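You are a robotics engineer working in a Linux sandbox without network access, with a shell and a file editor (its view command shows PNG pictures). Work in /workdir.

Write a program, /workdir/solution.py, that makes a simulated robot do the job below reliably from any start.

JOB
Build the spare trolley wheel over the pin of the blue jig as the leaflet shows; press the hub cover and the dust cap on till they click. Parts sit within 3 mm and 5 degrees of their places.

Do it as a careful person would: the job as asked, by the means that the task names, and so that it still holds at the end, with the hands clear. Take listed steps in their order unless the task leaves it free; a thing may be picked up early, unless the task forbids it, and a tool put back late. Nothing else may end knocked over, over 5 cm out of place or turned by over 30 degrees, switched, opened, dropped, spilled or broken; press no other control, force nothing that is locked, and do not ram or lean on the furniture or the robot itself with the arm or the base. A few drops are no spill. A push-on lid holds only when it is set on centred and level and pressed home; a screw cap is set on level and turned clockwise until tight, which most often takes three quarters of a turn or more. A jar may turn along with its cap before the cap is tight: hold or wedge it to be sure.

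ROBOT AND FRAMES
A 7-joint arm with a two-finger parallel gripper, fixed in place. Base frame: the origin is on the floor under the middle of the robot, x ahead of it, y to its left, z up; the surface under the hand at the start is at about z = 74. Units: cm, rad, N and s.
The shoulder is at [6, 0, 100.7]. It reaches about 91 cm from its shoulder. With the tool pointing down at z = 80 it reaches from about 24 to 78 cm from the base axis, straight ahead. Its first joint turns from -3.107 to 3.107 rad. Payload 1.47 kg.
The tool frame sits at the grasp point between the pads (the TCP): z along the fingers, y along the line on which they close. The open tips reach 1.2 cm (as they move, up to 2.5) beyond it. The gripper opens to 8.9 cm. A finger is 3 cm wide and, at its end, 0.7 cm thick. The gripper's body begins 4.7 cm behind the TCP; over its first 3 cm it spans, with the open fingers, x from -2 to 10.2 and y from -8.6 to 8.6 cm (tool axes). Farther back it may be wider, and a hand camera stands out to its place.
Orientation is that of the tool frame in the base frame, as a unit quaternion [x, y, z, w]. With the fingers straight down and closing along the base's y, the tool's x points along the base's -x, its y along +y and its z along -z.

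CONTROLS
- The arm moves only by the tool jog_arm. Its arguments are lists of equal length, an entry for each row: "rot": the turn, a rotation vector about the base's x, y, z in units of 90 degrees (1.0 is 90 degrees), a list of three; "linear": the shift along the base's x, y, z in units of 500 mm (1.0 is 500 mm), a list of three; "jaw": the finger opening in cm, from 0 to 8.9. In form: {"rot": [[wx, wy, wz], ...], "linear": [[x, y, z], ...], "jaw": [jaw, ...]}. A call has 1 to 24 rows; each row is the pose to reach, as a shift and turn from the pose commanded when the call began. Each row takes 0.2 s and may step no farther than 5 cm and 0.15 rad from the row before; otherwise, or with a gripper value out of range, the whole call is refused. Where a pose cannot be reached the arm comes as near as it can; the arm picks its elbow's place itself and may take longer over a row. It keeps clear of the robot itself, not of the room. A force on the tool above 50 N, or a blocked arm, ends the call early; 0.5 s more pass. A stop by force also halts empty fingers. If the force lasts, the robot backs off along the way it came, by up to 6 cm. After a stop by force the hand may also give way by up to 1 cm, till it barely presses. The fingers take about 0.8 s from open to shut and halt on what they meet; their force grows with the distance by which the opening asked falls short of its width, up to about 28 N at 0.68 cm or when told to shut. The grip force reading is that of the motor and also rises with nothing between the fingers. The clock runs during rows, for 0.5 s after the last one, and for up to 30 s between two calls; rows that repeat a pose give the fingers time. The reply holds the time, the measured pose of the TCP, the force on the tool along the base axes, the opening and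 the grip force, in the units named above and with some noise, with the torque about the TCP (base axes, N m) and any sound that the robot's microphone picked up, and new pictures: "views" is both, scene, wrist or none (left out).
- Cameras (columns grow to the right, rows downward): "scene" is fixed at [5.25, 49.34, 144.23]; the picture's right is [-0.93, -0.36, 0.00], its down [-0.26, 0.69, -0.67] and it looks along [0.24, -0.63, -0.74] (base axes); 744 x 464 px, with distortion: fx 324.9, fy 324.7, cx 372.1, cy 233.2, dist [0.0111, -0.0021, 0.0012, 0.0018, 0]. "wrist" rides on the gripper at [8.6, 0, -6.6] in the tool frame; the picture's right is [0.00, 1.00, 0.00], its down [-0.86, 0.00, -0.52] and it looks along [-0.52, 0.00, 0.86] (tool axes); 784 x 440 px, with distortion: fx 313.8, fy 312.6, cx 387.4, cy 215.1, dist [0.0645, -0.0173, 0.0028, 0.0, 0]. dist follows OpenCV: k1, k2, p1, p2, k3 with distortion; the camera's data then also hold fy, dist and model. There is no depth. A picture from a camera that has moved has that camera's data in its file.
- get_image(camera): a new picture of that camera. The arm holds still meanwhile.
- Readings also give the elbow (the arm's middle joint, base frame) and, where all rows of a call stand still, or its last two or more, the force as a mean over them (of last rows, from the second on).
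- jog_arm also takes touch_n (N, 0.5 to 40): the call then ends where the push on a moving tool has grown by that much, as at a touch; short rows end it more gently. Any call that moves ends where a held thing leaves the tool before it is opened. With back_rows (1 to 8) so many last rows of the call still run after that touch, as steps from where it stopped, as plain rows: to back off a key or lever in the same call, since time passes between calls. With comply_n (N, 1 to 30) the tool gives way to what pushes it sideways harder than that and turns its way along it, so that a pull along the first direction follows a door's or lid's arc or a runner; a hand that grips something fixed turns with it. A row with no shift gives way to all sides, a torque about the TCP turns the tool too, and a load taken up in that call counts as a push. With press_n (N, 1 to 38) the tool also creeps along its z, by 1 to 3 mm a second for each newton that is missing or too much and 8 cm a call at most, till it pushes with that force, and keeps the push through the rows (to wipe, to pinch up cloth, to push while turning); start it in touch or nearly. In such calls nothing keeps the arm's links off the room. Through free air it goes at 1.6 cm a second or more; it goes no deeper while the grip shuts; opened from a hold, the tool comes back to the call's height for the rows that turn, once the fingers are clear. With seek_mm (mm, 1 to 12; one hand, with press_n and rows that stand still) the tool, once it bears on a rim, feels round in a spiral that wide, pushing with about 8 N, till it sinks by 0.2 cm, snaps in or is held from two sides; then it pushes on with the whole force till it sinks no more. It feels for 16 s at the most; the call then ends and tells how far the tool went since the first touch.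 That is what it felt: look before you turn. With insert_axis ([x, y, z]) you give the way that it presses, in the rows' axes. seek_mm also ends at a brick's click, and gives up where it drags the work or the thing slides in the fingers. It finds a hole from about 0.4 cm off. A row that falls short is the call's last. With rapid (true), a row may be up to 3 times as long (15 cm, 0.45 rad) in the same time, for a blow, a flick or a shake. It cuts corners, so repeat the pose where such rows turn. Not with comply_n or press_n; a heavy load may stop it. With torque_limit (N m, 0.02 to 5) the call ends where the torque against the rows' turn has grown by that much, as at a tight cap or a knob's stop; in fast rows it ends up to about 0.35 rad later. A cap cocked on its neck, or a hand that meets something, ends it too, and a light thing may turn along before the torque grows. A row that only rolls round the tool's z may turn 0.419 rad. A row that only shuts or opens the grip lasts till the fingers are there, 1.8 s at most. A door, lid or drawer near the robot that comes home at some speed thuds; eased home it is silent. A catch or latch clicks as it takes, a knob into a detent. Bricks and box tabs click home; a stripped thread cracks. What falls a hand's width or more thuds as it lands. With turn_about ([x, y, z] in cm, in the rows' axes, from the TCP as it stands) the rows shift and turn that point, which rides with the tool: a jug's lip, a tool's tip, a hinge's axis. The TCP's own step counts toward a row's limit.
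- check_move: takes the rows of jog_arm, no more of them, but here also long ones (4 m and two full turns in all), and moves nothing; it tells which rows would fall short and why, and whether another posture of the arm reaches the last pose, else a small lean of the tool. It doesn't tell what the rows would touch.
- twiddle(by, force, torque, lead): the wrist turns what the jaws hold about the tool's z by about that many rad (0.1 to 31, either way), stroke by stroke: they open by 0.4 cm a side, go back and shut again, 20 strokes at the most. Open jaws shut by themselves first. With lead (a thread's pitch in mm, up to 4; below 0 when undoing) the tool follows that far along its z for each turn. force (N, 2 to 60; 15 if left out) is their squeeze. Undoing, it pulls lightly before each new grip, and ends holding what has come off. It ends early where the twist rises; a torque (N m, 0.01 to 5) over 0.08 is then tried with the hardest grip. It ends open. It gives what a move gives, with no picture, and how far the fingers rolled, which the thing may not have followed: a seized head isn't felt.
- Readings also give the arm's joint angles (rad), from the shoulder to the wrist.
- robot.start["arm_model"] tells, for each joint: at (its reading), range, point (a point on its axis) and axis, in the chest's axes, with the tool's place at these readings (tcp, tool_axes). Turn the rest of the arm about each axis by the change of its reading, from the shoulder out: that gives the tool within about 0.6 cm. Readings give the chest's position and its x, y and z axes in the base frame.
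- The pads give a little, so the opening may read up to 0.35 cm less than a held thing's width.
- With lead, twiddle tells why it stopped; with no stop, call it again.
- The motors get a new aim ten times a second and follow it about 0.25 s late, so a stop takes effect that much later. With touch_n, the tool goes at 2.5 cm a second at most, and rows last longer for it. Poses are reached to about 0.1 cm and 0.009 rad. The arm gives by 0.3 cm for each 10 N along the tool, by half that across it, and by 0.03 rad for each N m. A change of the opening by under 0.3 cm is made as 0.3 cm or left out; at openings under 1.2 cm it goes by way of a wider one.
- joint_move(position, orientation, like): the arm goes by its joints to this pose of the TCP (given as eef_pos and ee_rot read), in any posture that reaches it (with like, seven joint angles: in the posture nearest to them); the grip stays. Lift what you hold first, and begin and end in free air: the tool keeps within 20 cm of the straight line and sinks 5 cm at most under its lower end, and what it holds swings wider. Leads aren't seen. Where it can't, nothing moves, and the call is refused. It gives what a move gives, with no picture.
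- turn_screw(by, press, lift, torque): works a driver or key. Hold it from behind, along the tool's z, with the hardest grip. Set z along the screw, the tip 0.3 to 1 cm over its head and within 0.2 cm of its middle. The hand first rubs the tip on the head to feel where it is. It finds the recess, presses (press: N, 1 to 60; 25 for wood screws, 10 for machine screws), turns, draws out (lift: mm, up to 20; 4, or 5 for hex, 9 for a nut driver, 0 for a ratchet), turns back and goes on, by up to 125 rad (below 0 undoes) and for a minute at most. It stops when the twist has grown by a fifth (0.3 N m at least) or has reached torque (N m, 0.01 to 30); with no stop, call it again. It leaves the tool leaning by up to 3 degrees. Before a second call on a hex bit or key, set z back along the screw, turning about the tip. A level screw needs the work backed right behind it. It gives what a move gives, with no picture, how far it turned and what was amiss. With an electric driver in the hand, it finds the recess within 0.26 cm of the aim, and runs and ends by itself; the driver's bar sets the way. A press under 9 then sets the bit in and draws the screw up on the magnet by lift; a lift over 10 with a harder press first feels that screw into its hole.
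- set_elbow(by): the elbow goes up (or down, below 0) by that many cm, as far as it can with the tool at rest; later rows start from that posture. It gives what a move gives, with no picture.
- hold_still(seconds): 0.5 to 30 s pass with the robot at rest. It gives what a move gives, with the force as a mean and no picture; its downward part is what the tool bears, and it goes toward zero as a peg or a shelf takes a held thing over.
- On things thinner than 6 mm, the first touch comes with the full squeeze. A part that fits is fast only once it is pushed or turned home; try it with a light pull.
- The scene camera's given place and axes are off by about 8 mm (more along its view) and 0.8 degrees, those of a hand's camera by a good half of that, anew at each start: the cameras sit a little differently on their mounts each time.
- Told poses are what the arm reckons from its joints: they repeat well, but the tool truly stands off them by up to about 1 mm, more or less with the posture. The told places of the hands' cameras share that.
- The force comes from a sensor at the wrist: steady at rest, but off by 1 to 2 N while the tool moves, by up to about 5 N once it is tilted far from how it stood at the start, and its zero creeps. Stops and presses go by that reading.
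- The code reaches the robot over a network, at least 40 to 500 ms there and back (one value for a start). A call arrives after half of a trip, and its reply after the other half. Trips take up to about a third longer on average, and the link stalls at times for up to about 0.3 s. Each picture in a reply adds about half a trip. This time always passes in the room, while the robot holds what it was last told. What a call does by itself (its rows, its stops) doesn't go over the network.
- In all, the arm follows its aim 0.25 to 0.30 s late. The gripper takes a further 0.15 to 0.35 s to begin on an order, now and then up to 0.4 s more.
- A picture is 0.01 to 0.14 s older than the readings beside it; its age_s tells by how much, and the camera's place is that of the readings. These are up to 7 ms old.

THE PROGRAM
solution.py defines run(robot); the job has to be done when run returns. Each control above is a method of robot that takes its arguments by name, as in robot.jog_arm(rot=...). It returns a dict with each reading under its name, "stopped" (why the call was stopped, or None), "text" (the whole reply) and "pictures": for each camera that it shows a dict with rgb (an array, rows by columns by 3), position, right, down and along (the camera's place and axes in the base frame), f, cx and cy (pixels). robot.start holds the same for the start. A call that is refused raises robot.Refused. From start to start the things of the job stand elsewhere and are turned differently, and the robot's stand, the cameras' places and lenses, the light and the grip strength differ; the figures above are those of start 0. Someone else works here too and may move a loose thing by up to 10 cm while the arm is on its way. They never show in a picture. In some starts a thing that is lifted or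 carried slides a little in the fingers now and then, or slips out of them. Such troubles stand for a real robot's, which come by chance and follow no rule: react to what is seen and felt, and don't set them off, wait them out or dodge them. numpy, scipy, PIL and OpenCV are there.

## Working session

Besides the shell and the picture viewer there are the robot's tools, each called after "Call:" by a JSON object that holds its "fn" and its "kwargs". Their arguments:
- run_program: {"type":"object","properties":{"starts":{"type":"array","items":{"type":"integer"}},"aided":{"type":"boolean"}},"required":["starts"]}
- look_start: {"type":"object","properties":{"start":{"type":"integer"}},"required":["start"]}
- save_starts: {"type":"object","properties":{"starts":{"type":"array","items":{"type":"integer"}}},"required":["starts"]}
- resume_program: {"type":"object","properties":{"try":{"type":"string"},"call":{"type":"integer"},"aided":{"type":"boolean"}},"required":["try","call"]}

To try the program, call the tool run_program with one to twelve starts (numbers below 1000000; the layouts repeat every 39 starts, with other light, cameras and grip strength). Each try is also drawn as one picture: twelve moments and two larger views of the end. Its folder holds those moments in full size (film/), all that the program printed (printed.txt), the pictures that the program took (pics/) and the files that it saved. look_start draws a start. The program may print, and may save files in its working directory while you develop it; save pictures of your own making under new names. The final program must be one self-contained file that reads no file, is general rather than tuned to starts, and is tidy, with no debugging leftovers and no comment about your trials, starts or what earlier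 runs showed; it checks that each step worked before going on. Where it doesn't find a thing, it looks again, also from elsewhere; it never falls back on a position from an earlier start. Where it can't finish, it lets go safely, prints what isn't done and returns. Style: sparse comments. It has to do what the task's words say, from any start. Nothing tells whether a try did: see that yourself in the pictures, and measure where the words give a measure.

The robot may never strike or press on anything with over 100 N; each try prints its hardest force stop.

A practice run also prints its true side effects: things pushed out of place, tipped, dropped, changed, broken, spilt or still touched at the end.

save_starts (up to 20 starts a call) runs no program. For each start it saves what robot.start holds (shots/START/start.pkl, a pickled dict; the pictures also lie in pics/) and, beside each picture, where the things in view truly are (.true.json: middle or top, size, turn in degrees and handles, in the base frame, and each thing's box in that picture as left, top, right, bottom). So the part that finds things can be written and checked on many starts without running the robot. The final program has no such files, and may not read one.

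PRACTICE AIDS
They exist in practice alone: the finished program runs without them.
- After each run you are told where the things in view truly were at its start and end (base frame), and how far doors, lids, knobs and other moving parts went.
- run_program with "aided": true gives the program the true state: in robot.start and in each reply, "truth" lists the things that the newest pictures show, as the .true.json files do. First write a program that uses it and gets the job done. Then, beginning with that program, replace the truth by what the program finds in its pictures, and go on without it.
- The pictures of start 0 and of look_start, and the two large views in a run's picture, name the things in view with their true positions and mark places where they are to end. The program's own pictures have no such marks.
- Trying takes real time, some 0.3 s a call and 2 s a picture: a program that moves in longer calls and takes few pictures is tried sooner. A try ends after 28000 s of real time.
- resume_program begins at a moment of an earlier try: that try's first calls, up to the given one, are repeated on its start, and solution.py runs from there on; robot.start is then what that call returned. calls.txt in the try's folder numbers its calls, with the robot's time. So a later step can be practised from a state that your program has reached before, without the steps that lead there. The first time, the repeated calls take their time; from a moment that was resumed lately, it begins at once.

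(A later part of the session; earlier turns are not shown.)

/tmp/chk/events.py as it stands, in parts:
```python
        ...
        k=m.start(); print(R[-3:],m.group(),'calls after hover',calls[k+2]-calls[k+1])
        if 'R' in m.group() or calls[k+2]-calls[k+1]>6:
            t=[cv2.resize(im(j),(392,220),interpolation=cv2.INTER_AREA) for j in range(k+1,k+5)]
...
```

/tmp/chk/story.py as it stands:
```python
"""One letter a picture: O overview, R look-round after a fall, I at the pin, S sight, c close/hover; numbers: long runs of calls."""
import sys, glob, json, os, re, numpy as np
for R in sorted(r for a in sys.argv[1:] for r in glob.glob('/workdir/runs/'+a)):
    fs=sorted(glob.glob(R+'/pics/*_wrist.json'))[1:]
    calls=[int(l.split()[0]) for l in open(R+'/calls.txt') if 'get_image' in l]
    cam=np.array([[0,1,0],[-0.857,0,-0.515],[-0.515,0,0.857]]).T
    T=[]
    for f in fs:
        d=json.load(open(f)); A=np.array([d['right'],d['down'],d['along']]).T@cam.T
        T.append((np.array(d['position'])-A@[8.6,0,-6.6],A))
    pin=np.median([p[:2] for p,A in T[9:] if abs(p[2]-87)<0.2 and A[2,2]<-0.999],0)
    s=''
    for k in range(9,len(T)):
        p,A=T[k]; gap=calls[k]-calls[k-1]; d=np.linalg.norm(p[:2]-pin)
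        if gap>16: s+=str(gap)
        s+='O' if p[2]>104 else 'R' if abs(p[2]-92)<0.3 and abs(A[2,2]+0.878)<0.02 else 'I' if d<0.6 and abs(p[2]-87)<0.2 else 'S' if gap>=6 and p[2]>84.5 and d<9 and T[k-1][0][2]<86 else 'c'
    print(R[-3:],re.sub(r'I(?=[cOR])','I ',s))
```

View /tmp/chk/a.png

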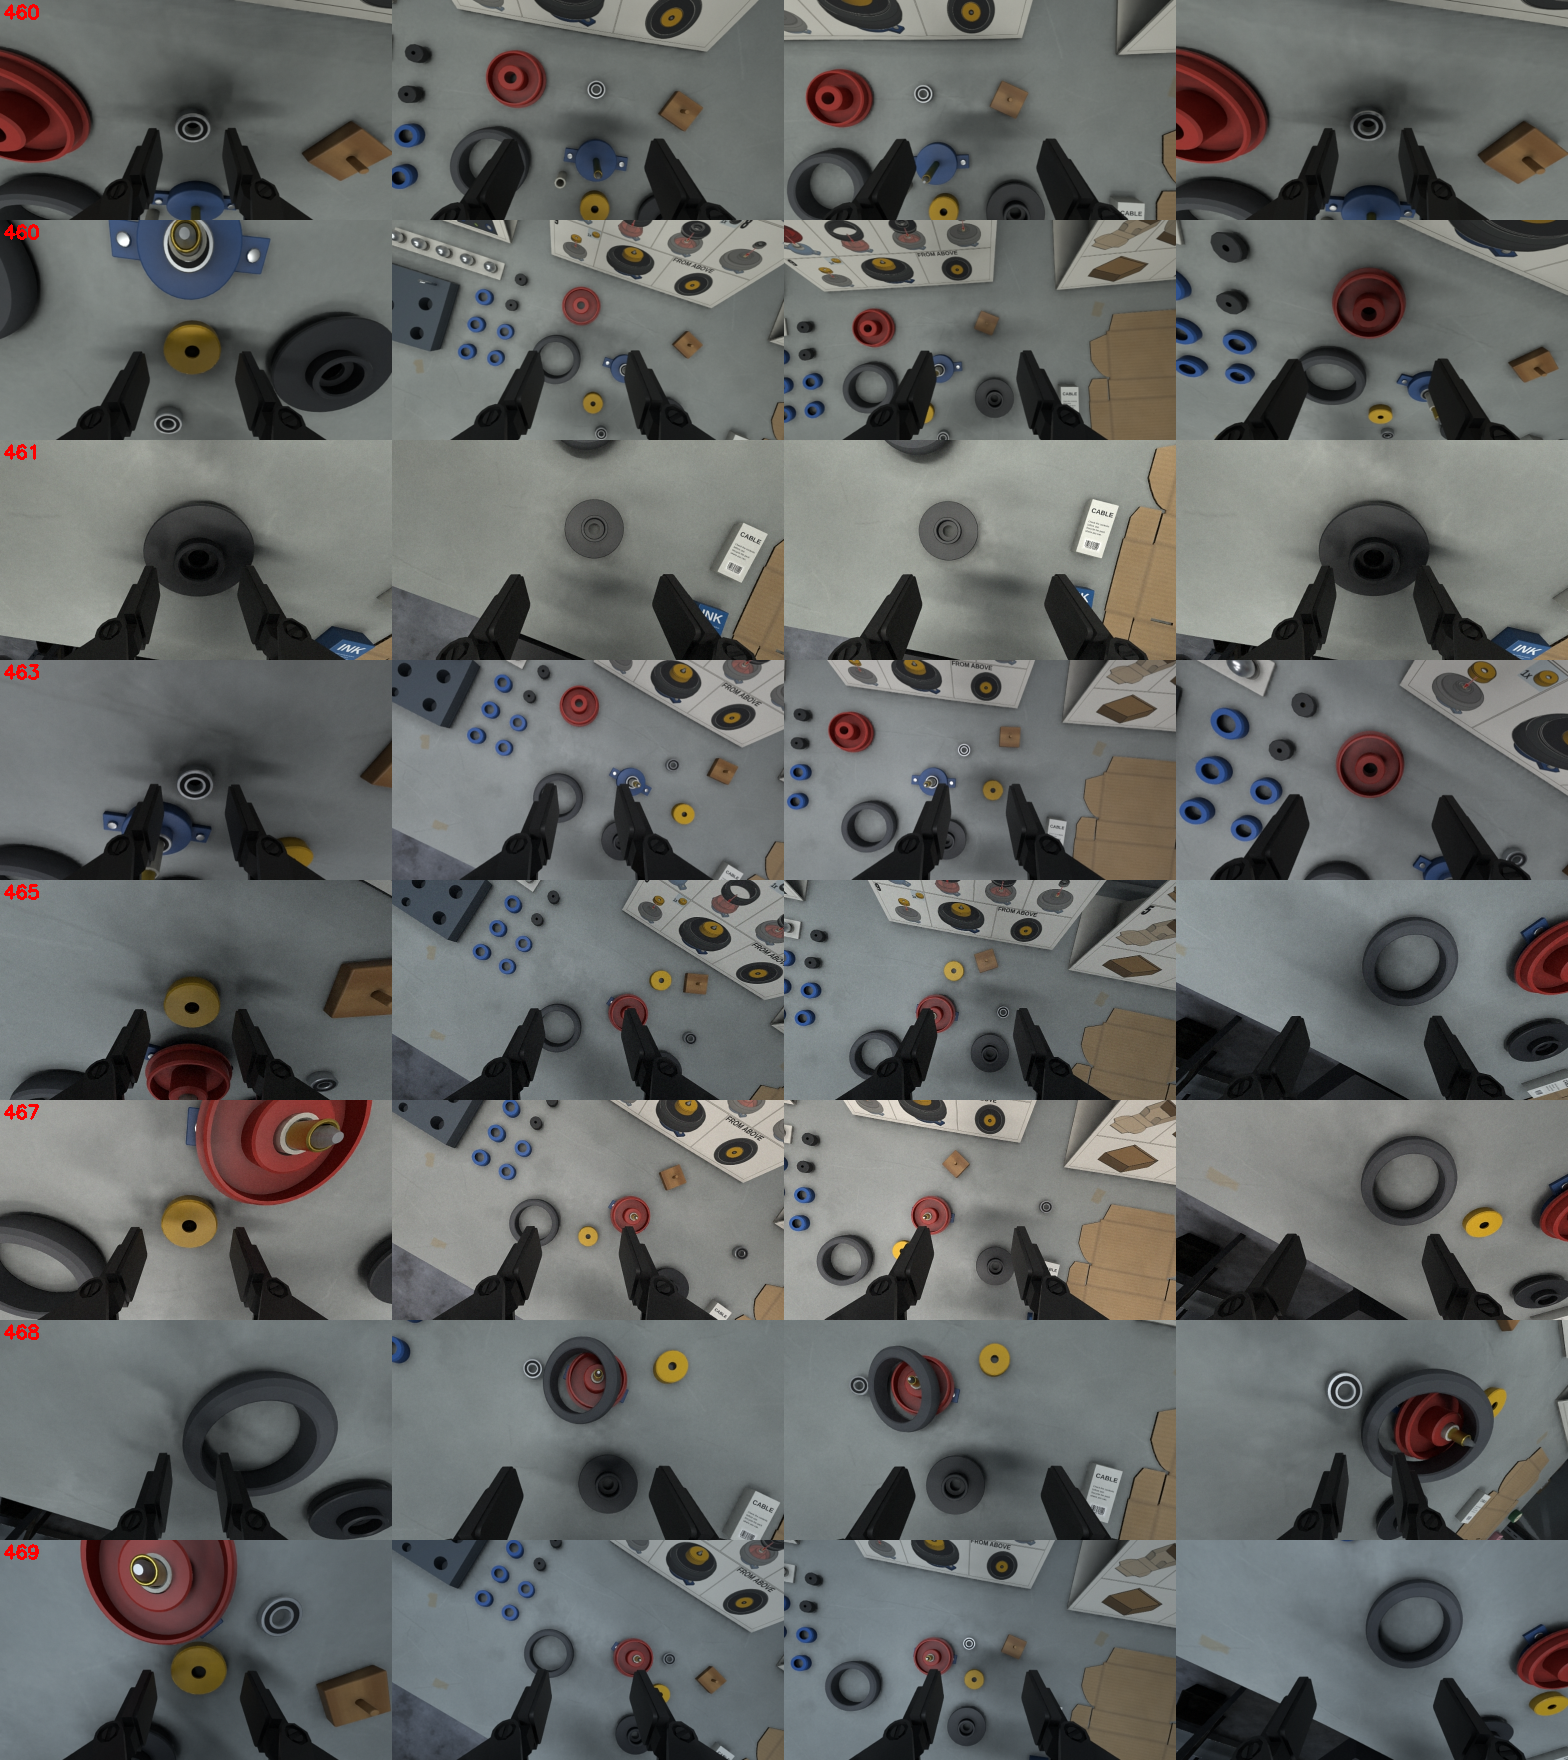

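View /tmp/chk/b.png

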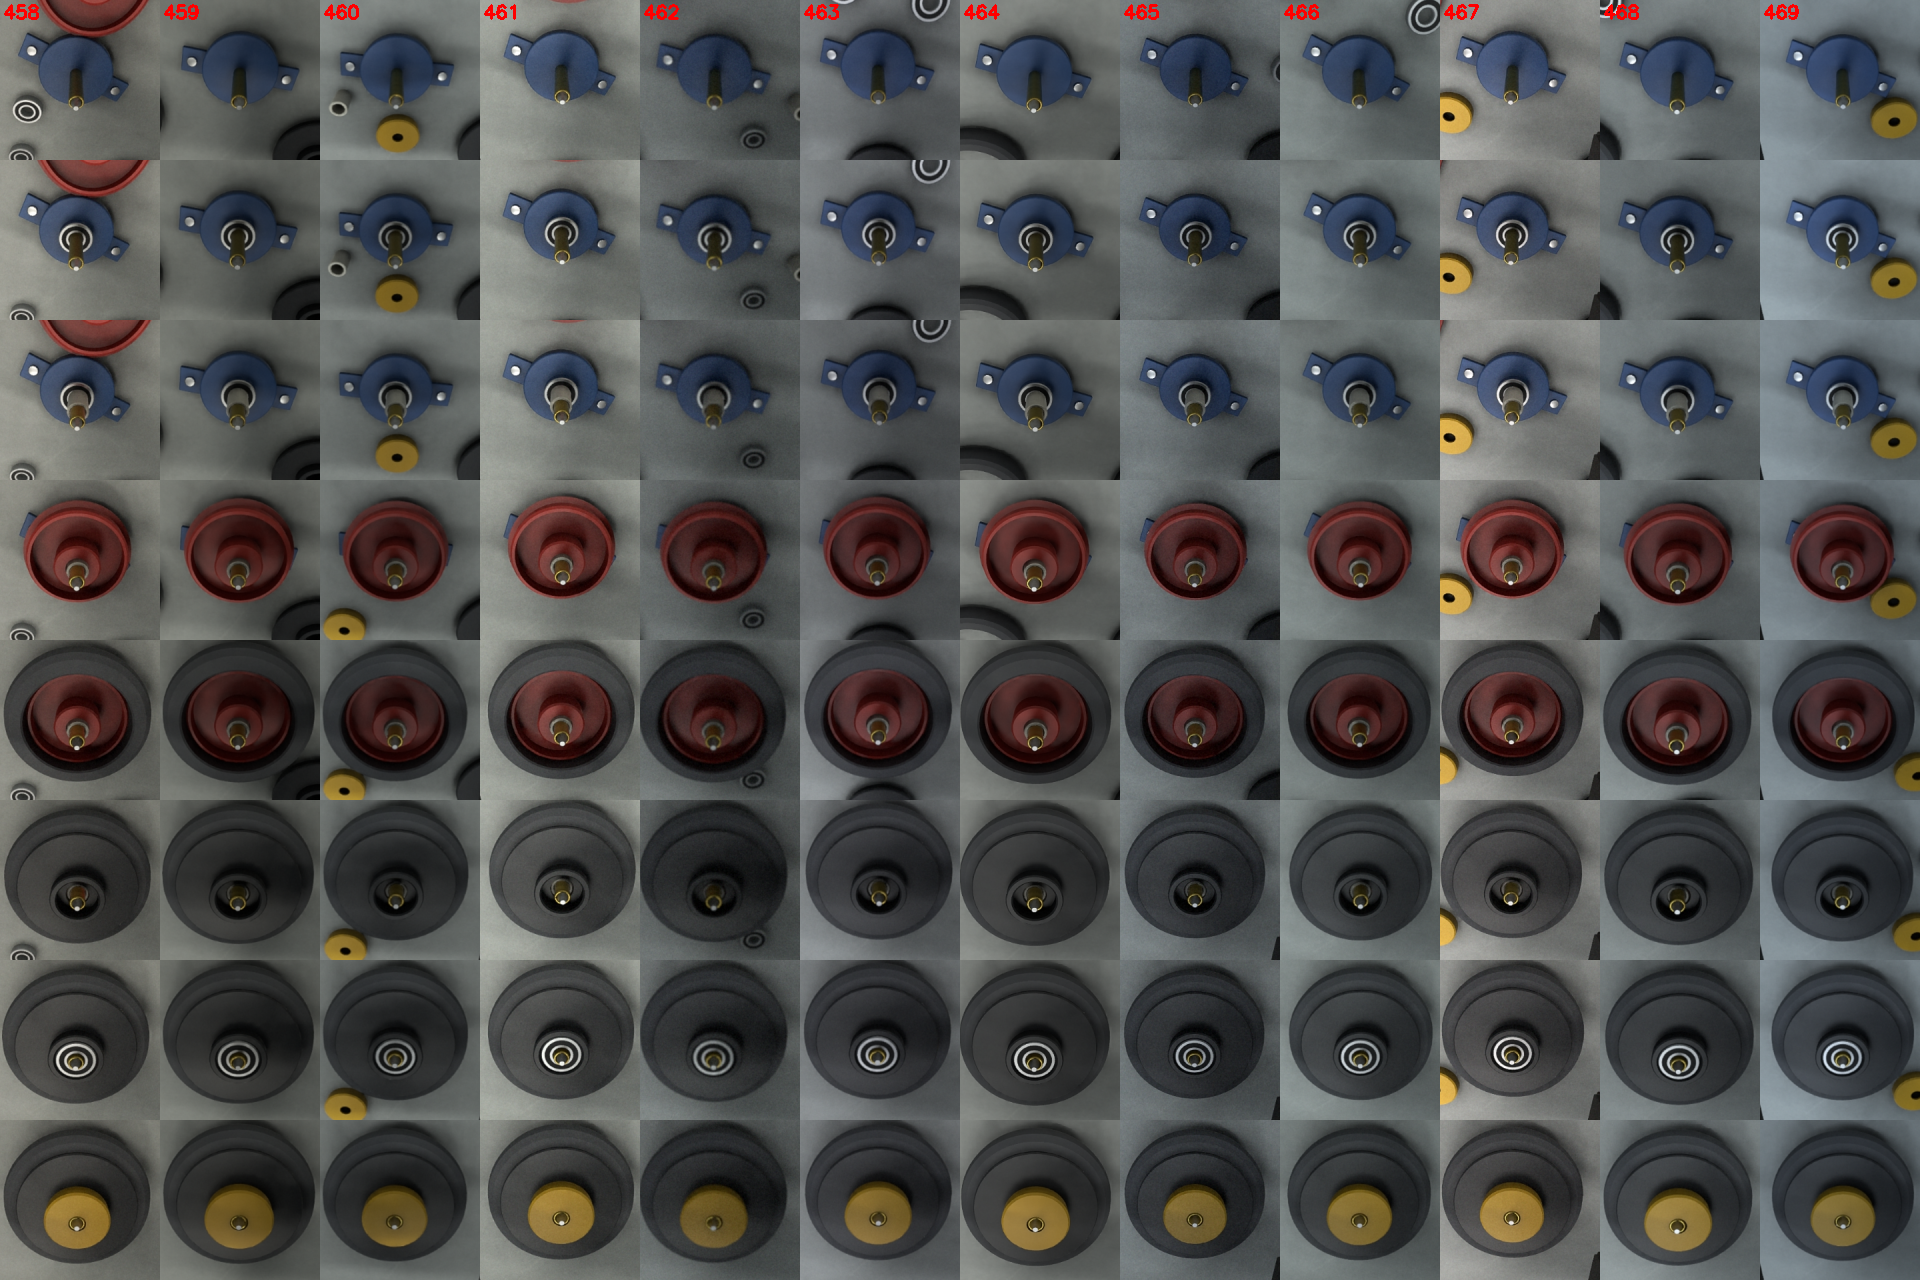

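Call:
{"fn": "run_program", "kwargs": {"starts": [454,470,471,472,473,474,475,476,477,478,479,480]}}

```text
start 454: the program ran to its end; ended at 459 s after 282 calls; force stops 0; side effects: none; picture: runs/064_start454/film.png
truly, at the start (base frame, cm): axle sleeve middle [68.7, -5.3, 77.7], turned -70.0 degrees; ball bearing middle [51.0, 6.8, 74.5], turned -81.0 degrees; spacer tube middle [44.7, 2.8, 75.3], turned 171.0 degrees; hub dish middle [57.6, 27.2, 75.5], turned 42.0 degrees; wheel tyre middle [39.0, 23.9, 75.2], turned 18.0 degrees; ball bearing middle [56.8, -14.1, 74.5], turned -60.0 degrees; hub cover middle [55.6, -4.7, 75.3], turned 173.0 degrees; dust cap middle [40.9, 10.5, 74.6], turned 53.0 degrees; cable carton middle [44.5, -20.8, 74.8], turned -93.0 degrees; ink carton middle [31.0, -20.6, 74.9], turned -86.0 degrees; flat brown box left back ear middle [47.0, -28.8, 74.1], turned to 0.0 degrees (shut 90.0, open 0.0); flat brown box left side middle [37.8, -28.8, 74.1], turned to 0.0 degrees (shut 90.0, open 0.0); flat brown box left lid wing middle [56.0, -29.9, 74.1], turned to 0.0 degrees (shut 90.0, open 0.0); flat brown box left front ear middle [28.6, -28.8, 74.1], turned to -0.0 degrees (shut 90.0, open 0.0); peg block middle [68.7, -5.3, 75.3], turned -70.0 degrees; flat brown box back wall middle [47.0, -41.0, 74.1], turned to -0.0 degrees (shut 90.0, open 0.0)
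truly, at the end (base frame, cm): axle sleeve middle [55.5, 11.0, 77.8], turned -55.0 degrees; wheel tyre middle [55.5, 10.9, 77.1], turned -7.0 degrees; hub cover middle [55.5, 11.0, 78.5], turned -168.0 degrees; dust cap middle [55.5, 11.0, 79.6], turned 48.0 degrees; peg block middle [68.7, -5.3, 75.3], turned -70.0 degrees; wheel leaflet middle [86.2, 14.7, 87.3], turned -93.0 degrees; retaining ring middle [55.2, 43.0, 74.6], turned 90.0 degrees; thumb nut middle [62.2, 43.2, 74.8], turned 90.0 degrees; retaining ring middle [48.0, 43.3, 74.6], turned 90.0 degrees; cable carton middle [44.5, -20.8, 74.8], turned -93.0 degrees; thumb nut middle [69.0, 42.8, 74.8], turned 90.0 degrees
truly, parts that move: flat brown box left back ear turns from 90 (shut) to 0 (open) degrees: 0 at the start, 0 to 0 on the way, 0 at the end; flat brown box left side turns from 90 (shut) to 0 (open) degrees: 0 at the start, 0 to 0 on the way, 0 at the end; flat brown box left lid wing turns from 90 (shut) to 0 (open) degrees: 0 at the start, 0 to 0 on the way, 0 at the end; flat brown box left front ear turns from 90 (shut) to 0 (open) degrees: -0 at the start, -0 to -0 on the way, -0 at the end; flat brown box back wall turns from 90 (shut) to 0 (open) degrees: -0 at the start, -0 to -0 on the way, -0 at the end; flat brown box lid flap turns from 90 (shut) to 0 (open) degrees: 0 at the start, 0 to 0 on the way, 0 at the end; flat brown box lid turns from 90 (shut) to 0 (open) degrees: -0 at the start, -0 to -0 on the way, -0 at the end
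The wheel is built.

start 470: the program ran to its end; ended at 460 s after 269 calls; force stops 0; side effects: none; picture: runs/064_start470/film.png
truly, at the start (base frame, cm): axle sleeve middle [81.0, -7.6, 77.7], turned -107.0 degrees; ball bearing middle [83.6, -18.4, 74.5], turned 119.0 degrees; spacer tube middle [70.8, -2.5, 75.3], turned -50.0 degrees; hub dish middle [70.1, 20.5, 75.5], turned -12.0 degrees; wheel tyre middle [55.2, 24.1, 75.2], turned -176.0 degrees; ball bearing middle [76.6, 1.0, 74.5], turned -26.0 degrees; hub cover middle [56.1, -2.4, 75.3], turned 136.0 degrees; dust cap middle [50.2, 11.8, 74.6], turned 67.0 degrees
truly, at the end (base frame, cm): axle sleeve middle [65.5, 6.0, 77.8], turned -103.0 degrees; ball bearing middle [65.4, 6.0, 79.4], turned 160.0 degrees; wheel tyre middle [65.4, 6.0, 77.1], turned 163.0 degrees; hub cover middle [65.4, 6.0, 78.5], turned 143.0 degrees; dust cap middle [65.4, 6.0, 79.6], turned 56.0 degrees; peg block middle [81.0, -7.6, 75.3], turned -107.0 degrees; wheel leaflet middle [96.3, 7.7, 87.3], turned -90.0 degrees; retaining ring middle [65.2, 38.0, 74.6], turned 90.0 degrees; thumb nut middle [72.2, 38.2, 74.8], turned 90.0 degrees; retaining ring middle [58.0, 38.3, 74.6], turned 90.0 degrees; cable carton middle [54.5, -25.8, 74.8], turned -93.0 degrees; thumb nut middle [79.0, 37.8, 74.8], turned 90.0 degrees
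truly, parts that move: flat brown box left back ear turns from 90 (shut) to 0 (open) degrees: 0 at the start, 0 to 0 on the way, 0 at the end; flat brown box left side turns from 90 (shut) to 0 (open) degrees: 0 at the start, 0 to 0 on the way, 0 at the end; flat brown box left lid wing turns from 90 (shut) to 0 (open) degrees: 0 at the start, 0 to 0 on the way, 0 at the end; flat brown box lid flap turns from 90 (shut) to 0 (open) degrees: 0 at the start, 0 to 0 on the way, 0 at the end; flat brown box lid turns from 90 (shut) to 0 (open) degrees: -0 at the start, -0 to -0 on the way, -0 at the end; flat brown box left front ear turns from 90 (shut) to 0 (open) degrees: -0 at the start, -0 to -0 on the way, -0 at the end
The wheel is built.

start 471: the program ran to its end; ended at 474 s after 284 calls; force stops 0; side effects: none; picture: runs/064_start471/film.png
truly, at the start (base frame, cm): axle sleeve middle [75.5, 3.3, 77.7], turned -112.0 degrees; ball bearing middle [59.3, 4.8, 74.5], turned 165.0 degrees; spacer tube middle [49.5, 16.7, 75.3], turned -88.0 degrees; hub dish middle [70.7, 35.5, 75.5], turned -83.0 degrees; wheel tyre middle [52.8, 34.6, 75.2], turned -16.0 degrees; ball bearing middle [63.2, -5.5, 74.5], turned 132.0 degrees; hub cover middle [70.7, 16.1, 75.3], turned -171.0 degrees; dust cap middle [83.5, -6.3, 74.6], turned 132.0 degrees
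truly, at the end (base frame, cm): axle sleeve middle [60.5, 16.0, 77.7], turned -97.0 degrees; wheel tyre middle [60.4, 16.0, 77.1], turned -35.0 degrees; hub cover middle [60.4, 16.0, 78.5], turned -156.0 degrees; dust cap middle [60.4, 16.0, 79.6], turned 152.0 degrees; peg block middle [75.5, 3.3, 75.3], turned -112.0 degrees; wheel leaflet middle [90.8, 22.5, 87.3], turned -90.0 degrees; retaining ring middle [60.2, 48.0, 74.6], turned 90.0 degrees; thumb nut middle [67.2, 48.2, 74.8], turned 90.0 degrees; retaining ring middle [53.0, 48.3, 74.6], turned 90.0 degrees; cable carton middle [49.5, -15.8, 74.8], turned -93.0 degrees; thumb nut middle [74.0, 47.8, 74.8], turned 90.0 degrees
truly, parts that move: flat brown box left back ear turns from 90 (shut) to 0 (open) degrees: 0 at the start, 0 to 0 on the way, 0 at the end; flat brown box left lid wing turns from 90 (shut) to 0 (open) degrees: 0 at the start, 0 to 0 on the way, 0 at the end; flat brown box left side turns from 90 (shut) to 0 (open) degrees: 0 at the start, 0 to 0 on the way, 0 at the end; flat brown box left front ear turns from 90 (shut) to 0 (open) degrees: -0 at the start, -0 to -0 on the way, -0 at the end; flat brown box lid flap turns from 90 (shut) to 0 (open) degrees: 0 at the start, 0 to 0 on the way, 0 at the end; flat brown box lid turns from 90 (shut) to 0 (open) degrees: -0 at the start, -0 to -0 on the way, -0 at the end
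The wheel is built.

start 472: the program ran to its end; ended at 444 s after 288 calls; force stops 0; side effects: none; picture: runs/064_start472/film.png
truly, at the start (base frame, cm): axle sleeve middle [68.6, 16.4, 77.7], turned -99.0 degrees; ball bearing middle [45.6, 29.4, 74.5], turned -40.0 degrees; spacer tube middle [58.6, 15.0, 75.3], turned 151.0 degrees; hub dish middle [66.7, 39.1, 75.5], turned -98.0 degrees; wheel tyre middle [52.5, 43.5, 75.2], turned -90.0 degrees; ball bearing middle [35.9, 32.8, 74.5], turned 5.0 degrees; hub cover middle [45.2, 8.0, 75.3], turned -29.0 degrees; dust cap middle [69.3, 7.3, 74.6], turned -159.0 degrees; retaining ring middle [48.0, 58.3, 74.6], turned 90.0 degrees; retaining ring middle [55.2, 58.0, 74.6], turned 90.0 degrees; retaining ring middle [47.5, 65.5, 74.6], turned 90.0 degrees
truly, at the end (base frame, cm): axle sleeve middle [55.5, 26.0, 77.7], turned -85.0 degrees; wheel tyre middle [55.4, 26.0, 77.1], turned -106.0 degrees; ball bearing middle [55.5, 26.0, 79.3], turned 14.0 degrees; hub cover middle [55.4, 25.9, 78.5], turned -16.0 degrees; dust cap middle [55.4, 25.9, 79.6], turned -139.0 degrees; peg block middle [68.6, 16.4, 75.3], turned -99.0 degrees; wheel leaflet middle [86.9, 29.0, 87.3], turned -89.0 degrees; retaining ring middle [55.2, 58.0, 74.6], turned 90.0 degrees; thumb nut middle [62.2, 58.2, 74.8], turned 90.0 degrees; retaining ring middle [48.0, 58.3, 74.6], turned 90.0 degrees; cable carton middle [44.5, -5.8, 74.8], turned -93.0 degrees; thumb nut middle [69.0, 57.8, 74.8], turned 90.0 degrees
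truly, parts that move: flat brown box left lid wing turns from 90 (shut) to 0 (open) degrees: 0 at the start, 0 to 0 on the way, 0 at the end; flat brown box left back ear turns from 90 (shut) to 0 (open) degrees: 0 at the start, 0 to 0 on the way, 0 at the end; flat brown box left side turns from 90 (shut) to 0 (open) degrees: 0 at the start, 0 to 0 on the way, 0 at the end; flat brown box lid flap turns from 90 (shut) to 0 (open) degrees: 0 at the start, 0 to 0 on the way, 0 at the end; flat brown box lid turns from 90 (shut) to 0 (open) degrees: -0 at the start, -0 to -0 on the way, -0 at the end; flat brown box left front ear turns from 90 (shut) to 0 (open) degrees: -0 at the start, -0 to -0 on the way, -0 at the end; flat brown box back wall turns from 90 (shut) to 0 (open) degrees: -0 at the start, -0 to -0 on the way, -0 at the end
The wheel is built.

start 473: the program ran to its end; ended at 614 s after 334 calls; force stops 0; side effects: none; picture: runs/064_start473/film.png
truly, at the start (base frame, cm): axle sleeve middle [71.7, -4.8, 77.7], turned -93.0 degrees; ball bearing middle [73.1, 9.4, 74.5], turned 54.0 degrees; spacer tube middle [46.3, -1.8, 75.3], turned -114.0 degrees; hub dish middle [61.8, 26.5, 75.5], turned -156.0 degrees; wheel tyre middle [35.3, 15.8, 75.2], turned 29.0 degrees; ball bearing middle [65.2, 10.7, 74.5], turned 125.0 degrees; hub cover middle [56.4, -7.5, 75.3], turned 105.0 degrees; dust cap middle [62.3, -19.1, 74.6], turned -143.0 degrees; ink carton middle [31.0, -25.6, 74.9], turned -86.0 degrees; cable carton middle [44.5, -25.8, 74.8], turned -93.0 degrees
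truly, at the end (base frame, cm): axle sleeve middle [55.5, 6.0, 77.7], turned -93.0 degrees; wheel tyre middle [55.4, 6.1, 77.1], turned 6.0 degrees; hub cover middle [55.4, 6.0, 78.5], turned 117.0 degrees; dust cap middle [55.4, 6.0, 79.6], turned -120.0 degrees; peg block middle [71.7, -4.8, 75.3], turned -93.0 degrees; wheel leaflet middle [86.9, 2.5, 87.3], turned -90.0 degrees; retaining ring middle [55.2, 38.0, 74.6], turned 90.0 degrees; thumb nut middle [62.2, 38.2, 74.8], turned 90.0 degrees; retaining ring middle [48.0, 38.3, 74.6], turned 90.0 degrees; cable carton middle [44.5, -25.8, 74.8], turned -93.0 degrees; thumb nut middle [69.0, 37.8, 74.8], turned 90.0 degrees
truly, parts that move: flat brown box left back ear turns from 90 (shut) to 0 (open) degrees: 0 at the start, 0 to 0 on the way, 0 at the end; flat brown box left lid wing turns from 90 (shut) to 0 (open) degrees: 0 at the start, 0 to 0 on the way, 0 at the end; flat brown box left side turns from 90 (shut) to 0 (open) degrees: 0 at the start, 0 to 0 on the way, 0 at the end; flat brown box left front ear turns from 90 (shut) to 0 (open) degrees: -0 at the start, -0 to -0 on the way, -0 at the end; flat brown box lid flap turns from 90 (shut) to 0 (open) degrees: 0 at the start, 0 to 0 on the way, 0 at the end; flat brown box lid turns from 90 (shut) to 0 (open) degrees: -0 at the start, -0 to -0 on the way, -0 at the end; flat brown box back wall turns from 90 (shut) to 0 (open) degrees: -0 at the start, -0 to -0 on the way, -0 at the end
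The wheel is built.

start 474: the program ran to its end; ended at 408 s after 267 calls; force stops 0; side effects: none; picture: runs/064_start474/film.png
truly, at the start (base frame, cm): axle sleeve middle [73.2, 7.1, 77.7], turned -103.0 degrees; ball bearing middle [72.5, 15.8, 74.5], turned 7.0 degrees; spacer tube middle [82.6, -8.2, 75.3], turned 43.0 degrees; hub dish middle [72.2, 27.5, 75.5], turned -87.0 degrees; wheel tyre middle [42.1, 26.4, 75.2], turned -158.0 degrees; ball bearing middle [56.5, 41.8, 74.5], turned -95.0 degrees; hub cover middle [45.3, 2.6, 75.3], turned 148.0 degrees; dust cap middle [58.5, 2.3, 74.6], turned -18.0 degrees; ink carton middle [36.0, -15.6, 74.9], turned -86.0 degrees; cable carton middle [49.5, -15.8, 74.8], turned -93.0 degrees; flat brown box left side middle [42.8, -23.8, 74.1], turned to 0.0 degrees (shut 90.0, open 0.0); flat brown box left front ear middle [33.6, -23.8, 74.1], turned to -0.0 degrees (shut 90.0, open 0.0); flat brown box left back ear middle [52.0, -23.8, 74.1], turned to 0.0 degrees (shut 90.0, open 0.0)
truly, at the end (base frame, cm): axle sleeve middle [60.5, 16.0, 77.8], turned -88.0 degrees; wheel tyre middle [60.5, 16.0, 77.1], turned -177.0 degrees; ball bearing middle [60.5, 16.0, 79.3], turned -105.0 degrees; hub cover middle [60.4, 16.0, 78.5], turned 161.0 degrees; dust cap middle [60.4, 16.0, 79.6], turned -5.0 degrees; peg block middle [73.2, 7.1, 75.3], turned -103.0 degrees; wheel leaflet middle [91.4, 16.0, 87.3], turned -90.0 degrees; retaining ring middle [60.2, 48.0, 74.6], turned 90.0 degrees; thumb nut middle [67.2, 48.2, 74.8], turned 90.0 degrees; retaining ring middle [53.0, 48.3, 74.6], turned 90.0 degrees; cable carton middle [49.5, -15.8, 74.8], turned -93.0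 degrees; thumb nut middle [74.0, 47.8, 74.8], turned 90.0 degrees
truly, parts that move: flat brown box left side turns from 90 (shut) to 0 (open) degrees: 0 at the start, 0 to 0 on the way, 0 at the end; flat brown box left front ear turns from 90 (shut) to 0 (open) degrees: -0 at the start, -0 to -0 on the way, -0 at the end; flat brown box left back ear turns from 90 (shut) to 0 (open) degrees: 0 at the start, 0 to 0 on the way, 0 at the end; flat brown box left lid wing turns from 90 (shut) to 0 (open) degrees: 0 at the start, 0 to 0 on the way, 0 at the end; flat brown box lid flap turns from 90 (shut) to 0 (open) degrees: 0 at the start, 0 to 0 on the way, 0 at the end; flat brown box lid turns from 90 (shut) to 0 (open) degrees: -0 at the start, -0 to -0 on the way, -0 at the end
The wheel is built.

start 475: the program ran to its end; ended at 407 s after 261 calls; force stops 0; side effects: none; picture: runs/064_start475/film.png
truly, at the start (base frame, cm): axle sleeve middle [66.5, 29.0, 77.7], turned -57.0 degrees; ball bearing middle [68.1, 20.3, 74.5], turned 137.0 degrees; spacer tube middle [74.8, 11.1, 75.3], turned -170.0 degrees; hub dish middle [48.6, 23.3, 75.5], turned 49.0 degrees; wheel tyre middle [53.0, 43.7, 75.2], turned 0.0 degrees; ball bearing middle [73.9, 38.5, 74.5], turned 164.0 degrees; hub cover middle [40.9, 9.7, 75.3], turned -1.0 degrees; dust cap middle [61.4, 11.3, 74.6], turned -99.0 degrees; cable carton middle [49.5, -5.8, 74.8], turned -93.0 degrees; peg block middle [66.5, 29.0, 75.3], turned -57.0 degrees; ink carton middle [36.0, -5.6, 74.9], turned -86.0 degrees
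truly, at the end (base frame, cm): axle sleeve middle [60.5, 26.0, 77.8], turned -57.0 degrees; wheel tyre middle [60.5, 26.0, 77.1], turned -17.0 degrees; hub cover middle [60.5, 26.0, 78.5], turned 10.0 degrees; dust cap middle [60.5, 26.0, 79.6], turned -84.0 degrees; peg block middle [66.5, 29.0, 75.3], turned -57.0 degrees; wheel leaflet middle [89.2, 33.9, 87.3], turned -91.0 degrees; retaining ring middle [60.2, 58.0, 74.6], turned 90.0 degrees; thumb nut middle [67.2, 58.2, 74.8], turned 90.0 degrees; retaining ring middle [53.0, 58.3, 74.6], turned 90.0 degrees; cable carton middle [49.5, -5.8, 74.8], turned -93.0 degrees; thumb nut middle [74.0, 57.8, 74.8], turned 90.0 degrees
truly, parts that move: flat brown box left lid wing turns from 90 (shut) to 0 (open) degrees: 0 at the start, 0 to 0 on the way, 0 at the end; flat brown box left back ear turns from 90 (shut) to 0 (open) degrees: 0 at the start, 0 to 0 on the way, 0 at the end; flat brown box left side turns from 90 (shut) to 0 (open) degrees: 0 at the start, 0 to 0 on the way, 0 at the end; flat brown box lid turns from 90 (shut) to 0 (open) degrees: -0 at the start, -0 to -0 on the way, -0 at the end; flat brown box lid flap turns from 90 (shut) to 0 (open) degrees: 0 at the start, 0 to 0 on the way, 0 at the end; flat brown box left front ear turns from 90 (shut) to 0 (open) degrees: -0 at the start, -0 to -0 on the way, -0 at the end
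The wheel is built.

start 476: the program ran to its end; ended at 433 s after 276 calls; force stops 0; side effects: none; picture: runs/064_start476/film.png
truly, at the start (base frame, cm): axle sleeve middle [67.2, 5.6, 77.7], turned -122.0 degrees; ball bearing middle [72.7, -19.9, 74.5], turned 16.0 degrees; spacer tube middle [73.1, 13.5, 75.3], turned -56.0 degrees; hub dish middle [68.8, 27.7, 75.5], turned 163.0 degrees; wheel tyre middle [51.1, 24.4, 75.2], turned 176.0 degrees; ball bearing middle [69.3, -7.7, 74.5], turned -62.0 degrees; hub cover middle [50.2, 4.8, 75.3], turned -23.0 degrees; dust cap middle [48.5, -8.4, 74.6], turned 7.0 degrees; cable carton middle [49.5, -20.8, 74.8], turned -93.0 degrees; ink carton middle [36.0, -20.6, 74.9], turned -86.0 degrees; flat brown box left side middle [42.8, -28.8, 74.1], turned to 0.0 degrees (shut 90.0, open 0.0); flat brown box left back ear middle [52.0, -28.8, 74.1], turned to 0.0 degrees (shut 90.0, open 0.0); flat brown box left front ear middle [33.6, -28.8, 74.1], turned to -0.0 degrees (shut 90.0, open 0.0); flat brown box left lid wing middle [61.0, -29.9, 74.1], turned to 0.0 degrees (shut 90.0, open 0.0); flat brown box middle [42.8, -41.0, 74.1], turned -90.0 degrees; flat brown box back wall middle [52.0, -41.0, 74.1], turned to -0.0 degrees (shut 90.0, open 0.0)
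truly, at the end (base frame, cm): axle sleeve middle [60.4, 11.0, 77.7], turned -114.0 degrees; wheel tyre middle [60.4, 11.0, 77.1], turned 160.0 degrees; hub cover middle [60.4, 11.1, 78.5], turned -19.0 degrees; dust cap middle [60.4, 11.1, 79.6], turned 30.0 degrees; peg block middle [67.2, 5.6, 75.3], turned -122.0 degrees; wheel leaflet middle [89.7, 21.3, 87.3], turned -91.0 degrees; retaining ring middle [60.2, 43.0, 74.6], turned 90.0 degrees; thumb nut middle [67.2, 43.2, 74.8], turned 90.0 degrees; retaining ring middle [53.0, 43.3, 74.6], turned 90.0 degrees; cable carton middle [49.5, -20.8, 74.8], turned -93.0 degrees; thumb nut middle [74.0, 42.8, 74.8], turned 90.0 degrees
truly, parts that move: flat brown box left side turns from 90 (shut) to 0 (open) degrees: 0 at the start, 0 to 0 on the way, 0 at the end; flat brown box left back ear turns from 90 (shut) to 0 (open) degrees: 0 at the start, 0 to 0 on the way, 0 at the end; flat brown box left front ear turns from 90 (shut) to 0 (open) degrees: -0 at the start, -0 to -0 on the way, -0 at the end; flat brown box left lid wing turns from 90 (shut) to 0 (open) degrees: 0 at the start, 0 to 0 on the way, 0 at the end; flat brown box back wall turns from 90 (shut) to 0 (open) degrees: -0 at the start, -0 to -0 on the way, -0 at the end; flat brown box lid flap turns from 90 (shut) to 0 (open) degrees: 0 at the start, 0 to 0 on the way, 0 at the end; flat brown box lid turns from 90 (shut) to 0 (open) degrees: -0 at the start, -0 to -0 on the way, -0 at the end
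The wheel is built.

start 477: the program ran to its end; ended at 474 s after 284 calls; force stops 0; side effects: none; picture: runs/064_start477/film.png
truly, at the start (base frame, cm): axle sleeve middle [71.5, -7.0, 77.7], turned -122.0 degrees; ball bearing middle [74.2, 19.9, 74.5], turned 159.0 degrees; spacer tube middle [72.8, 8.5, 75.3], turned 20.0 degrees; hub dish middle [77.5, 33.1, 75.5], turned -77.0 degrees; wheel tyre middle [46.6, 25.3, 75.2], turned 2.0 degrees; ball bearing middle [53.7, 6.2, 74.5], turned -93.0 degrees; hub cover middle [56.2, -4.6, 75.3], turned -141.0 degrees; dust cap middle [76.5, -17.0, 74.6], turned -9.0 degrees
truly, at the end (base frame, cm): axle sleeve middle [65.5, 11.0, 77.8], turned -105.0 degrees; wheel tyre middle [65.5, 11.0, 77.1], turned -19.0 degrees; hub cover middle [65.4, 11.0, 78.5], turned -126.0 degrees; dust cap middle [65.4, 11.0, 79.6], turned 15.0 degrees; peg block middle [71.5, -7.0, 75.3], turned -122.0 degrees; wheel leaflet middle [96.5, 20.5, 87.3], turned -88.0 degrees; retaining ring middle [65.2, 43.0, 74.6], turned 90.0 degrees; thumb nut middle [72.2, 43.2, 74.8], turned 90.0 degrees; retaining ring middle [58.0, 43.3, 74.6], turned 90.0 degrees; cable carton middle [54.5, -20.8, 74.8], turned -93.0 degrees; thumb nut middle [79.0, 42.8, 74.8], turned 90.0 degrees
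truly, parts that move: flat brown box left back ear turns from 90 (shut) to 0 (open) degrees: 0 at the start, 0 to 0 on the way, 0 at the end; flat brown box left lid wing turns from 90 (shut) to 0 (open) degrees: 0 at the start, 0 to 0 on the way, 0 at the end; flat brown box left side turns from 90 (shut) to 0 (open) degrees: 0 at the start, 0 to 0 on the way, 0 at the end; flat brown box lid turns from 90 (shut) to 0 (open) degrees: -0 at the start, -0 to -0 on the way, -0 at the end; flat brown box lid flap turns from 90 (shut) to 0 (open) degrees: 0 at the start, 0 to 0 on the way, 0 at the end; flat brown box left front ear turns from 90 (shut) to 0 (open) degrees: -0 at the start, -0 to -0 on the way, -0 at the end; flat brown box back wall turns from 90 (shut) to 0 (open) degrees: -0 at the start, -0 to -0 on the way, -0 at the end
The wheel is built.

start 478: the program ran to its end; ended at 476 s after 265 calls; force stops 0; side effects: none; picture: runs/064_start478/film.png
truly, at the start (base frame, cm): axle sleeve middle [65.8, 4.0, 77.7], turned -98.0 degrees; ball bearing middle [78.0, 12.9, 74.5], turned 3.0 degrees; spacer tube middle [59.8, 1.9, 75.3], turned -151.0 degrees; hub dish middle [71.2, 23.1, 75.5], turned -87.0 degrees; wheel tyre middle [50.0, 29.6, 75.2], turned -170.0 degrees; ball bearing middle [69.6, 12.2, 74.5], turned 110.0 degrees; hub cover middle [47.0, 11.7, 75.3], turned -129.0 degrees; dust cap middle [57.5, -5.2, 74.6], turned -46.0 degrees; ink carton middle [36.0, -20.6, 74.9], turned -86.0 degrees; cable carton middle [49.5, -20.8, 74.8], turned -93.0 degrees; flat brown box left front ear middle [33.6, -28.8, 74.1], turned to -0.0 degrees (shut 90.0, open 0.0); flat brown box left side middle [42.8,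 -28.8, 74.1], turned to 0.0 degrees (shut 90.0, open 0.0)
truly, at the end (base frame, cm): axle sleeve middle [60.5, 11.0, 77.7], turned -84.0 degrees; wheel tyre middle [60.4, 11.0, 77.1], turned 168.0 degrees; hub cover middle [60.4, 11.0, 78.5], turned -132.0 degrees; dust cap middle [60.4, 11.0, 79.6], turned -29.0 degrees; peg block middle [65.8, 4.0, 75.3], turned -98.0 degrees; wheel leaflet middle [92.3, 17.3, 87.3], turned -90.0 degrees; retaining ring middle [60.2, 43.0, 74.6], turned 90.0 degrees; thumb nut middle [67.2, 43.2, 74.8], turned 90.0 degrees; retaining ring middle [53.0, 43.3, 74.6], turned 90.0 degrees; cable carton middle [49.5, -20.8, 74.8], turned -93.0 degrees; thumb nut middle [74.0, 42.8, 74.8], turned 90.0 degrees
truly, parts that move: flat brown box left front ear turns from 90 (shut) to 0 (open) degrees: -0 at the start, -0 to -0 on the way, -0 at the end; flat brown box left side turns from 90 (shut) to 0 (open) degrees: 0 at the start, 0 to 0 on the way, 0 at the end; flat brown box left back ear turns from 90 (shut) to 0 (open) degrees: 0 at the start, 0 to 0 on the way, 0 at the end; flat brown box left lid wing turns from 90 (shut) to 0 (open) degrees: 0 at the start, 0 to 0 on the way, 0 at the end; flat brown box lid turns from 90 (shut) to 0 (open) degrees: -0 at the start, -0 to -0 on the way, -0 at the end
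The wheel is built.

start 479: the program ran to its end; ended at 500 s after 271 calls; force stops 0; side effects: none; picture: runs/064_start479/film.png
truly, at the start (base frame, cm): axle sleeve middle [73.0, 3.4, 77.7], turned -95.0 degrees; ball bearing middle [71.2, 41.2, 74.5], turned -179.0 degrees; spacer tube middle [61.9, 20.2, 75.3], turned -154.0 degrees; hub dish middle [77.9, 23.8, 75.5], turned 27.0 degrees; wheel tyre middle [58.9, 30.2, 75.2], turned -5.0 degrees; ball bearing middle [56.3, 14.7, 74.5], turned 175.0 degrees; hub cover middle [53.0, 1.9, 75.3], turned -159.0 degrees; dust cap middle [64.4, 7.8, 74.6], turned -171.0 degrees; ink carton middle [46.0, -15.6, 74.9], turned -86.0 degrees; flat brown box left front ear middle [43.6, -23.8, 74.1], turned to -0.0 degrees (shut 90.0, open 0.0); flat brown box left side middle [52.8, -23.8, 74.1], turned to 0.0 degrees (shut 90.0, open 0.0); cable carton middle [59.5, -15.8, 74.8], turned -93.0 degrees; flat brown box left back ear middle [62.0, -23.9, 74.1], turned to 0.0 degrees (shut 90.0, open 0.0); flat brown box front wall middle [43.7, -36.0, 74.1], turned to -0.0 degrees (shut 90.0, open 0.0); flat brown box wall top middle [40.8, -36.0, 74.1], turned to -0.0 degrees (shut 90.0, open 0.0); flat brown box middle [52.8, -36.0, 74.1], turned -90.0 degrees
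truly, at the end (base frame, cm): axle sleeve middle [70.5, 16.0, 77.8], turned -86.0 degrees; ball bearing middle [70.4, 16.0, 79.4], turned 169.0 degrees; wheel tyre middle [70.3, 16.0, 77.1], turned -20.0 degrees; hub cover middle [70.4, 16.0, 78.5], turned -147.0 degrees; dust cap middle [70.4, 16.0, 79.6], turned 173.0 degrees; peg block middle [73.0, 3.4, 75.3], turned -95.0 degrees; wheel leaflet middle [100.3, 13.3, 87.3], turned -94.0 degrees; retaining ring middle [70.2, 48.0, 74.6], turned 90.0 degrees; thumb nut middle [77.2, 48.2, 74.8], turned 90.0 degrees; retaining ring middle [63.0, 48.3, 74.6], turned 90.0 degrees; cable carton middle [59.5, -15.8, 74.8], turned -93.0 degrees; thumb nut middle [84.0, 47.8, 74.8], turned 90.0 degrees
truly, parts that move: flat brown box left front ear turns from 90 (shut) to 0 (open) degrees: -0 at the start, -0 to -0 on the way, -0 at the end; flat brown box left side turns from 90 (shut) to 0 (open) degrees: 0 at the start, 0 to 0 on the way, 0 at the end; flat brown box left back ear turns from 90 (shut) to 0 (open) degrees: 0 at the start, 0 to 0 on the way, 0 at the end; flat brown box front wall turns from 90 (shut) to 0 (open) degrees: -0 at the start, -0 to -0 on the way, -0 at the end; flat brown box wall top turns from 90 (shut) to 0 (open) degrees: -0 at the start, -0 to -0 on the way, -0 at the end; flat brown box left lid wing turns from 90 (shut) to 0 (open) degrees: 0 at the start, 0 to 0 on the way, 0 at the end; flat brown box lid turns from 90 (shut) to 0 (open) degrees: -0 at the start, -0 to -0 on the way, -0 at the end
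The wheel is built.

start 480: the program ran to its end; ended at 439 s after 253 calls; force stops 0; side effects: none; picture: runs/064_start480/film.png
truly, at the start (base frame, cm): axle sleeve middle [63.3, -5.1, 77.7], turned -67.0 degrees; ball bearing middle [48.9, 35.4, 74.5], turned -114.0 degrees; spacer tube middle [52.3, 0.8, 75.3], turned 72.0 degrees; hub dish middle [64.7, 22.0, 75.5], turned 166.0 degrees; wheel tyre middle [41.4, 23.7, 75.2], turned 103.0 degrees; ball bearing middle [62.2, 2.2, 74.5], turned -41.0 degrees; hub cover middle [50.9, -10.3, 75.3], turned -90.0 degrees; dust cap middle [43.1, 10.1, 74.6], turned -7.0 degrees; peg block middle [63.3, -5.1, 75.3], turned -67.0 degrees; cable carton middle [44.5, -20.8, 74.8], turned -93.0 degrees
truly, at the end (base frame, cm): axle sleeve middle [55.5, 11.0, 77.8], turned -57.0 degrees; wheel tyre middle [55.5, 11.0, 77.1], turned 83.0 degrees; hub cover middle [55.5, 11.0, 78.5], turned -63.0 degrees; dust cap middle [55.5, 11.0, 79.6], turned -8.0 degrees; peg block middle [63.3, -5.1, 75.3], turned -67.0 degrees; wheel leaflet middle [85.5, 8.6, 87.3], turned -88.0 degrees; retaining ring middle [55.2, 43.0, 74.6], turned 90.0 degrees; thumb nut middle [62.2, 43.2, 74.8], turned 90.0 degrees; retaining ring middle [48.0, 43.3, 74.6], turned 90.0 degrees; cable carton middle [44.5, -20.8, 74.8], turned -93.0 degrees; thumb nut middle [69.0, 42.8, 74.8], turned 90.0 degrees
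truly, parts that move: flat brown box left back ear turns from 90 (shut) to 0 (open) degrees: 0 at the start, 0 to 0 on the way, 0 at the end; flat brown box left lid wing turns from 90 (shut) to 0 (open) degrees: 0 at the start, 0 to 0 on the way, 0 at the end; flat brown box left side turns from 90 (shut) to 0 (open) degrees: 0 at the start, 0 to 0 on the way, 0 at the end; flat brown box left front ear turns from 90 (shut) to 0 (open) degrees: -0 at the start, -0 to -0 on the way, -0 at the end; flat brown box lid flap turns from 90 (shut) to 0 (open) degrees: 0 at the start, 0 to 0 on the way, 0 at the end; flat brown box lid turns from 90 (shut) to 0 (open) degrees: -0 at the start, -0 to -0 on the way, -0 at the end; flat brown box back wall turns from 90 (shut) to 0 (open) degrees: -0 at the start, -0 to -0 on the way, -0 at the end
The wheel is built.
```

```bash
cd /workdir && python /tmp/chk/story.py '064*'; sed -i "s/calls\[k+2\]-calls\[k+1\]>6:/calls[k+2]-calls[k+1] not in (5,13):/" /tmp/chk/events.py; python /tmp/chk/events.py '064*'; python -c "
import cv2
cv2.imwrite('/tmp/chk/b.png',cv2.resize(cv2.imread('/tmp/chk/b.png'),None,fx=.75,fy=.75,interpolation=cv2.INTER_AREA))"; cat src/[a-x]_*.py | grep -v '#DEV$' | cmp - solution.py && echo final-build-in-place
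```

```text
454 OOccSII ccSII ccSII OOccOOccSII OOccSII ccSIII ccSI19II ccSIII
470 OOccSII ccSII ccSII OOccSII OOccSII ccSIII ccSI20II ccSIII
471 OOccSII ccSII ccSII OOccOOccSII OOccSII ccSIII ccSI22II ccSIII
472 OOccSII ccSII ccSII OOccSII OOccSII ccSIII ccRRcS17I19II ccSIII
473 OOccSII ccSII cccccSII OOccSII OOccSII ccRRcSIII ccS22I28I20II ccSIII
474 OOccSII ccSII ccSII OOccSII OOccSII ccSIII ccSI18II ccSIII
475 OOccSII ccSII ccSII OOccSII OOccSII ccSIII ccSIII ccSIII
476 OOccSII ccSII ccSII OOccSII OOcccSII ccSIII ccSI22II ccSIII
477 OOccSII ccOOccSII ccSII OOccSII OOccSII ccSIII ccSI23II ccSIII
478 OOccSII ccSII ccSII OOccSII OOccSII ccSIII ccSI17II ccSIII
479 OOccSII ccSII ccSII OOccSII OOccSII ccSIII ccSI19II ccSIII
480 OOccSII ccSII ccSII OOccSII OOccSII ccSIII ccSI17II ccSIII
454 ccOO calls after hover 13
471 ccOO calls after hover 13
472 ccRR calls after hover 10
473 ccRR calls after hover 9
477 ccOO calls after hover 5
final-build-in-place
```

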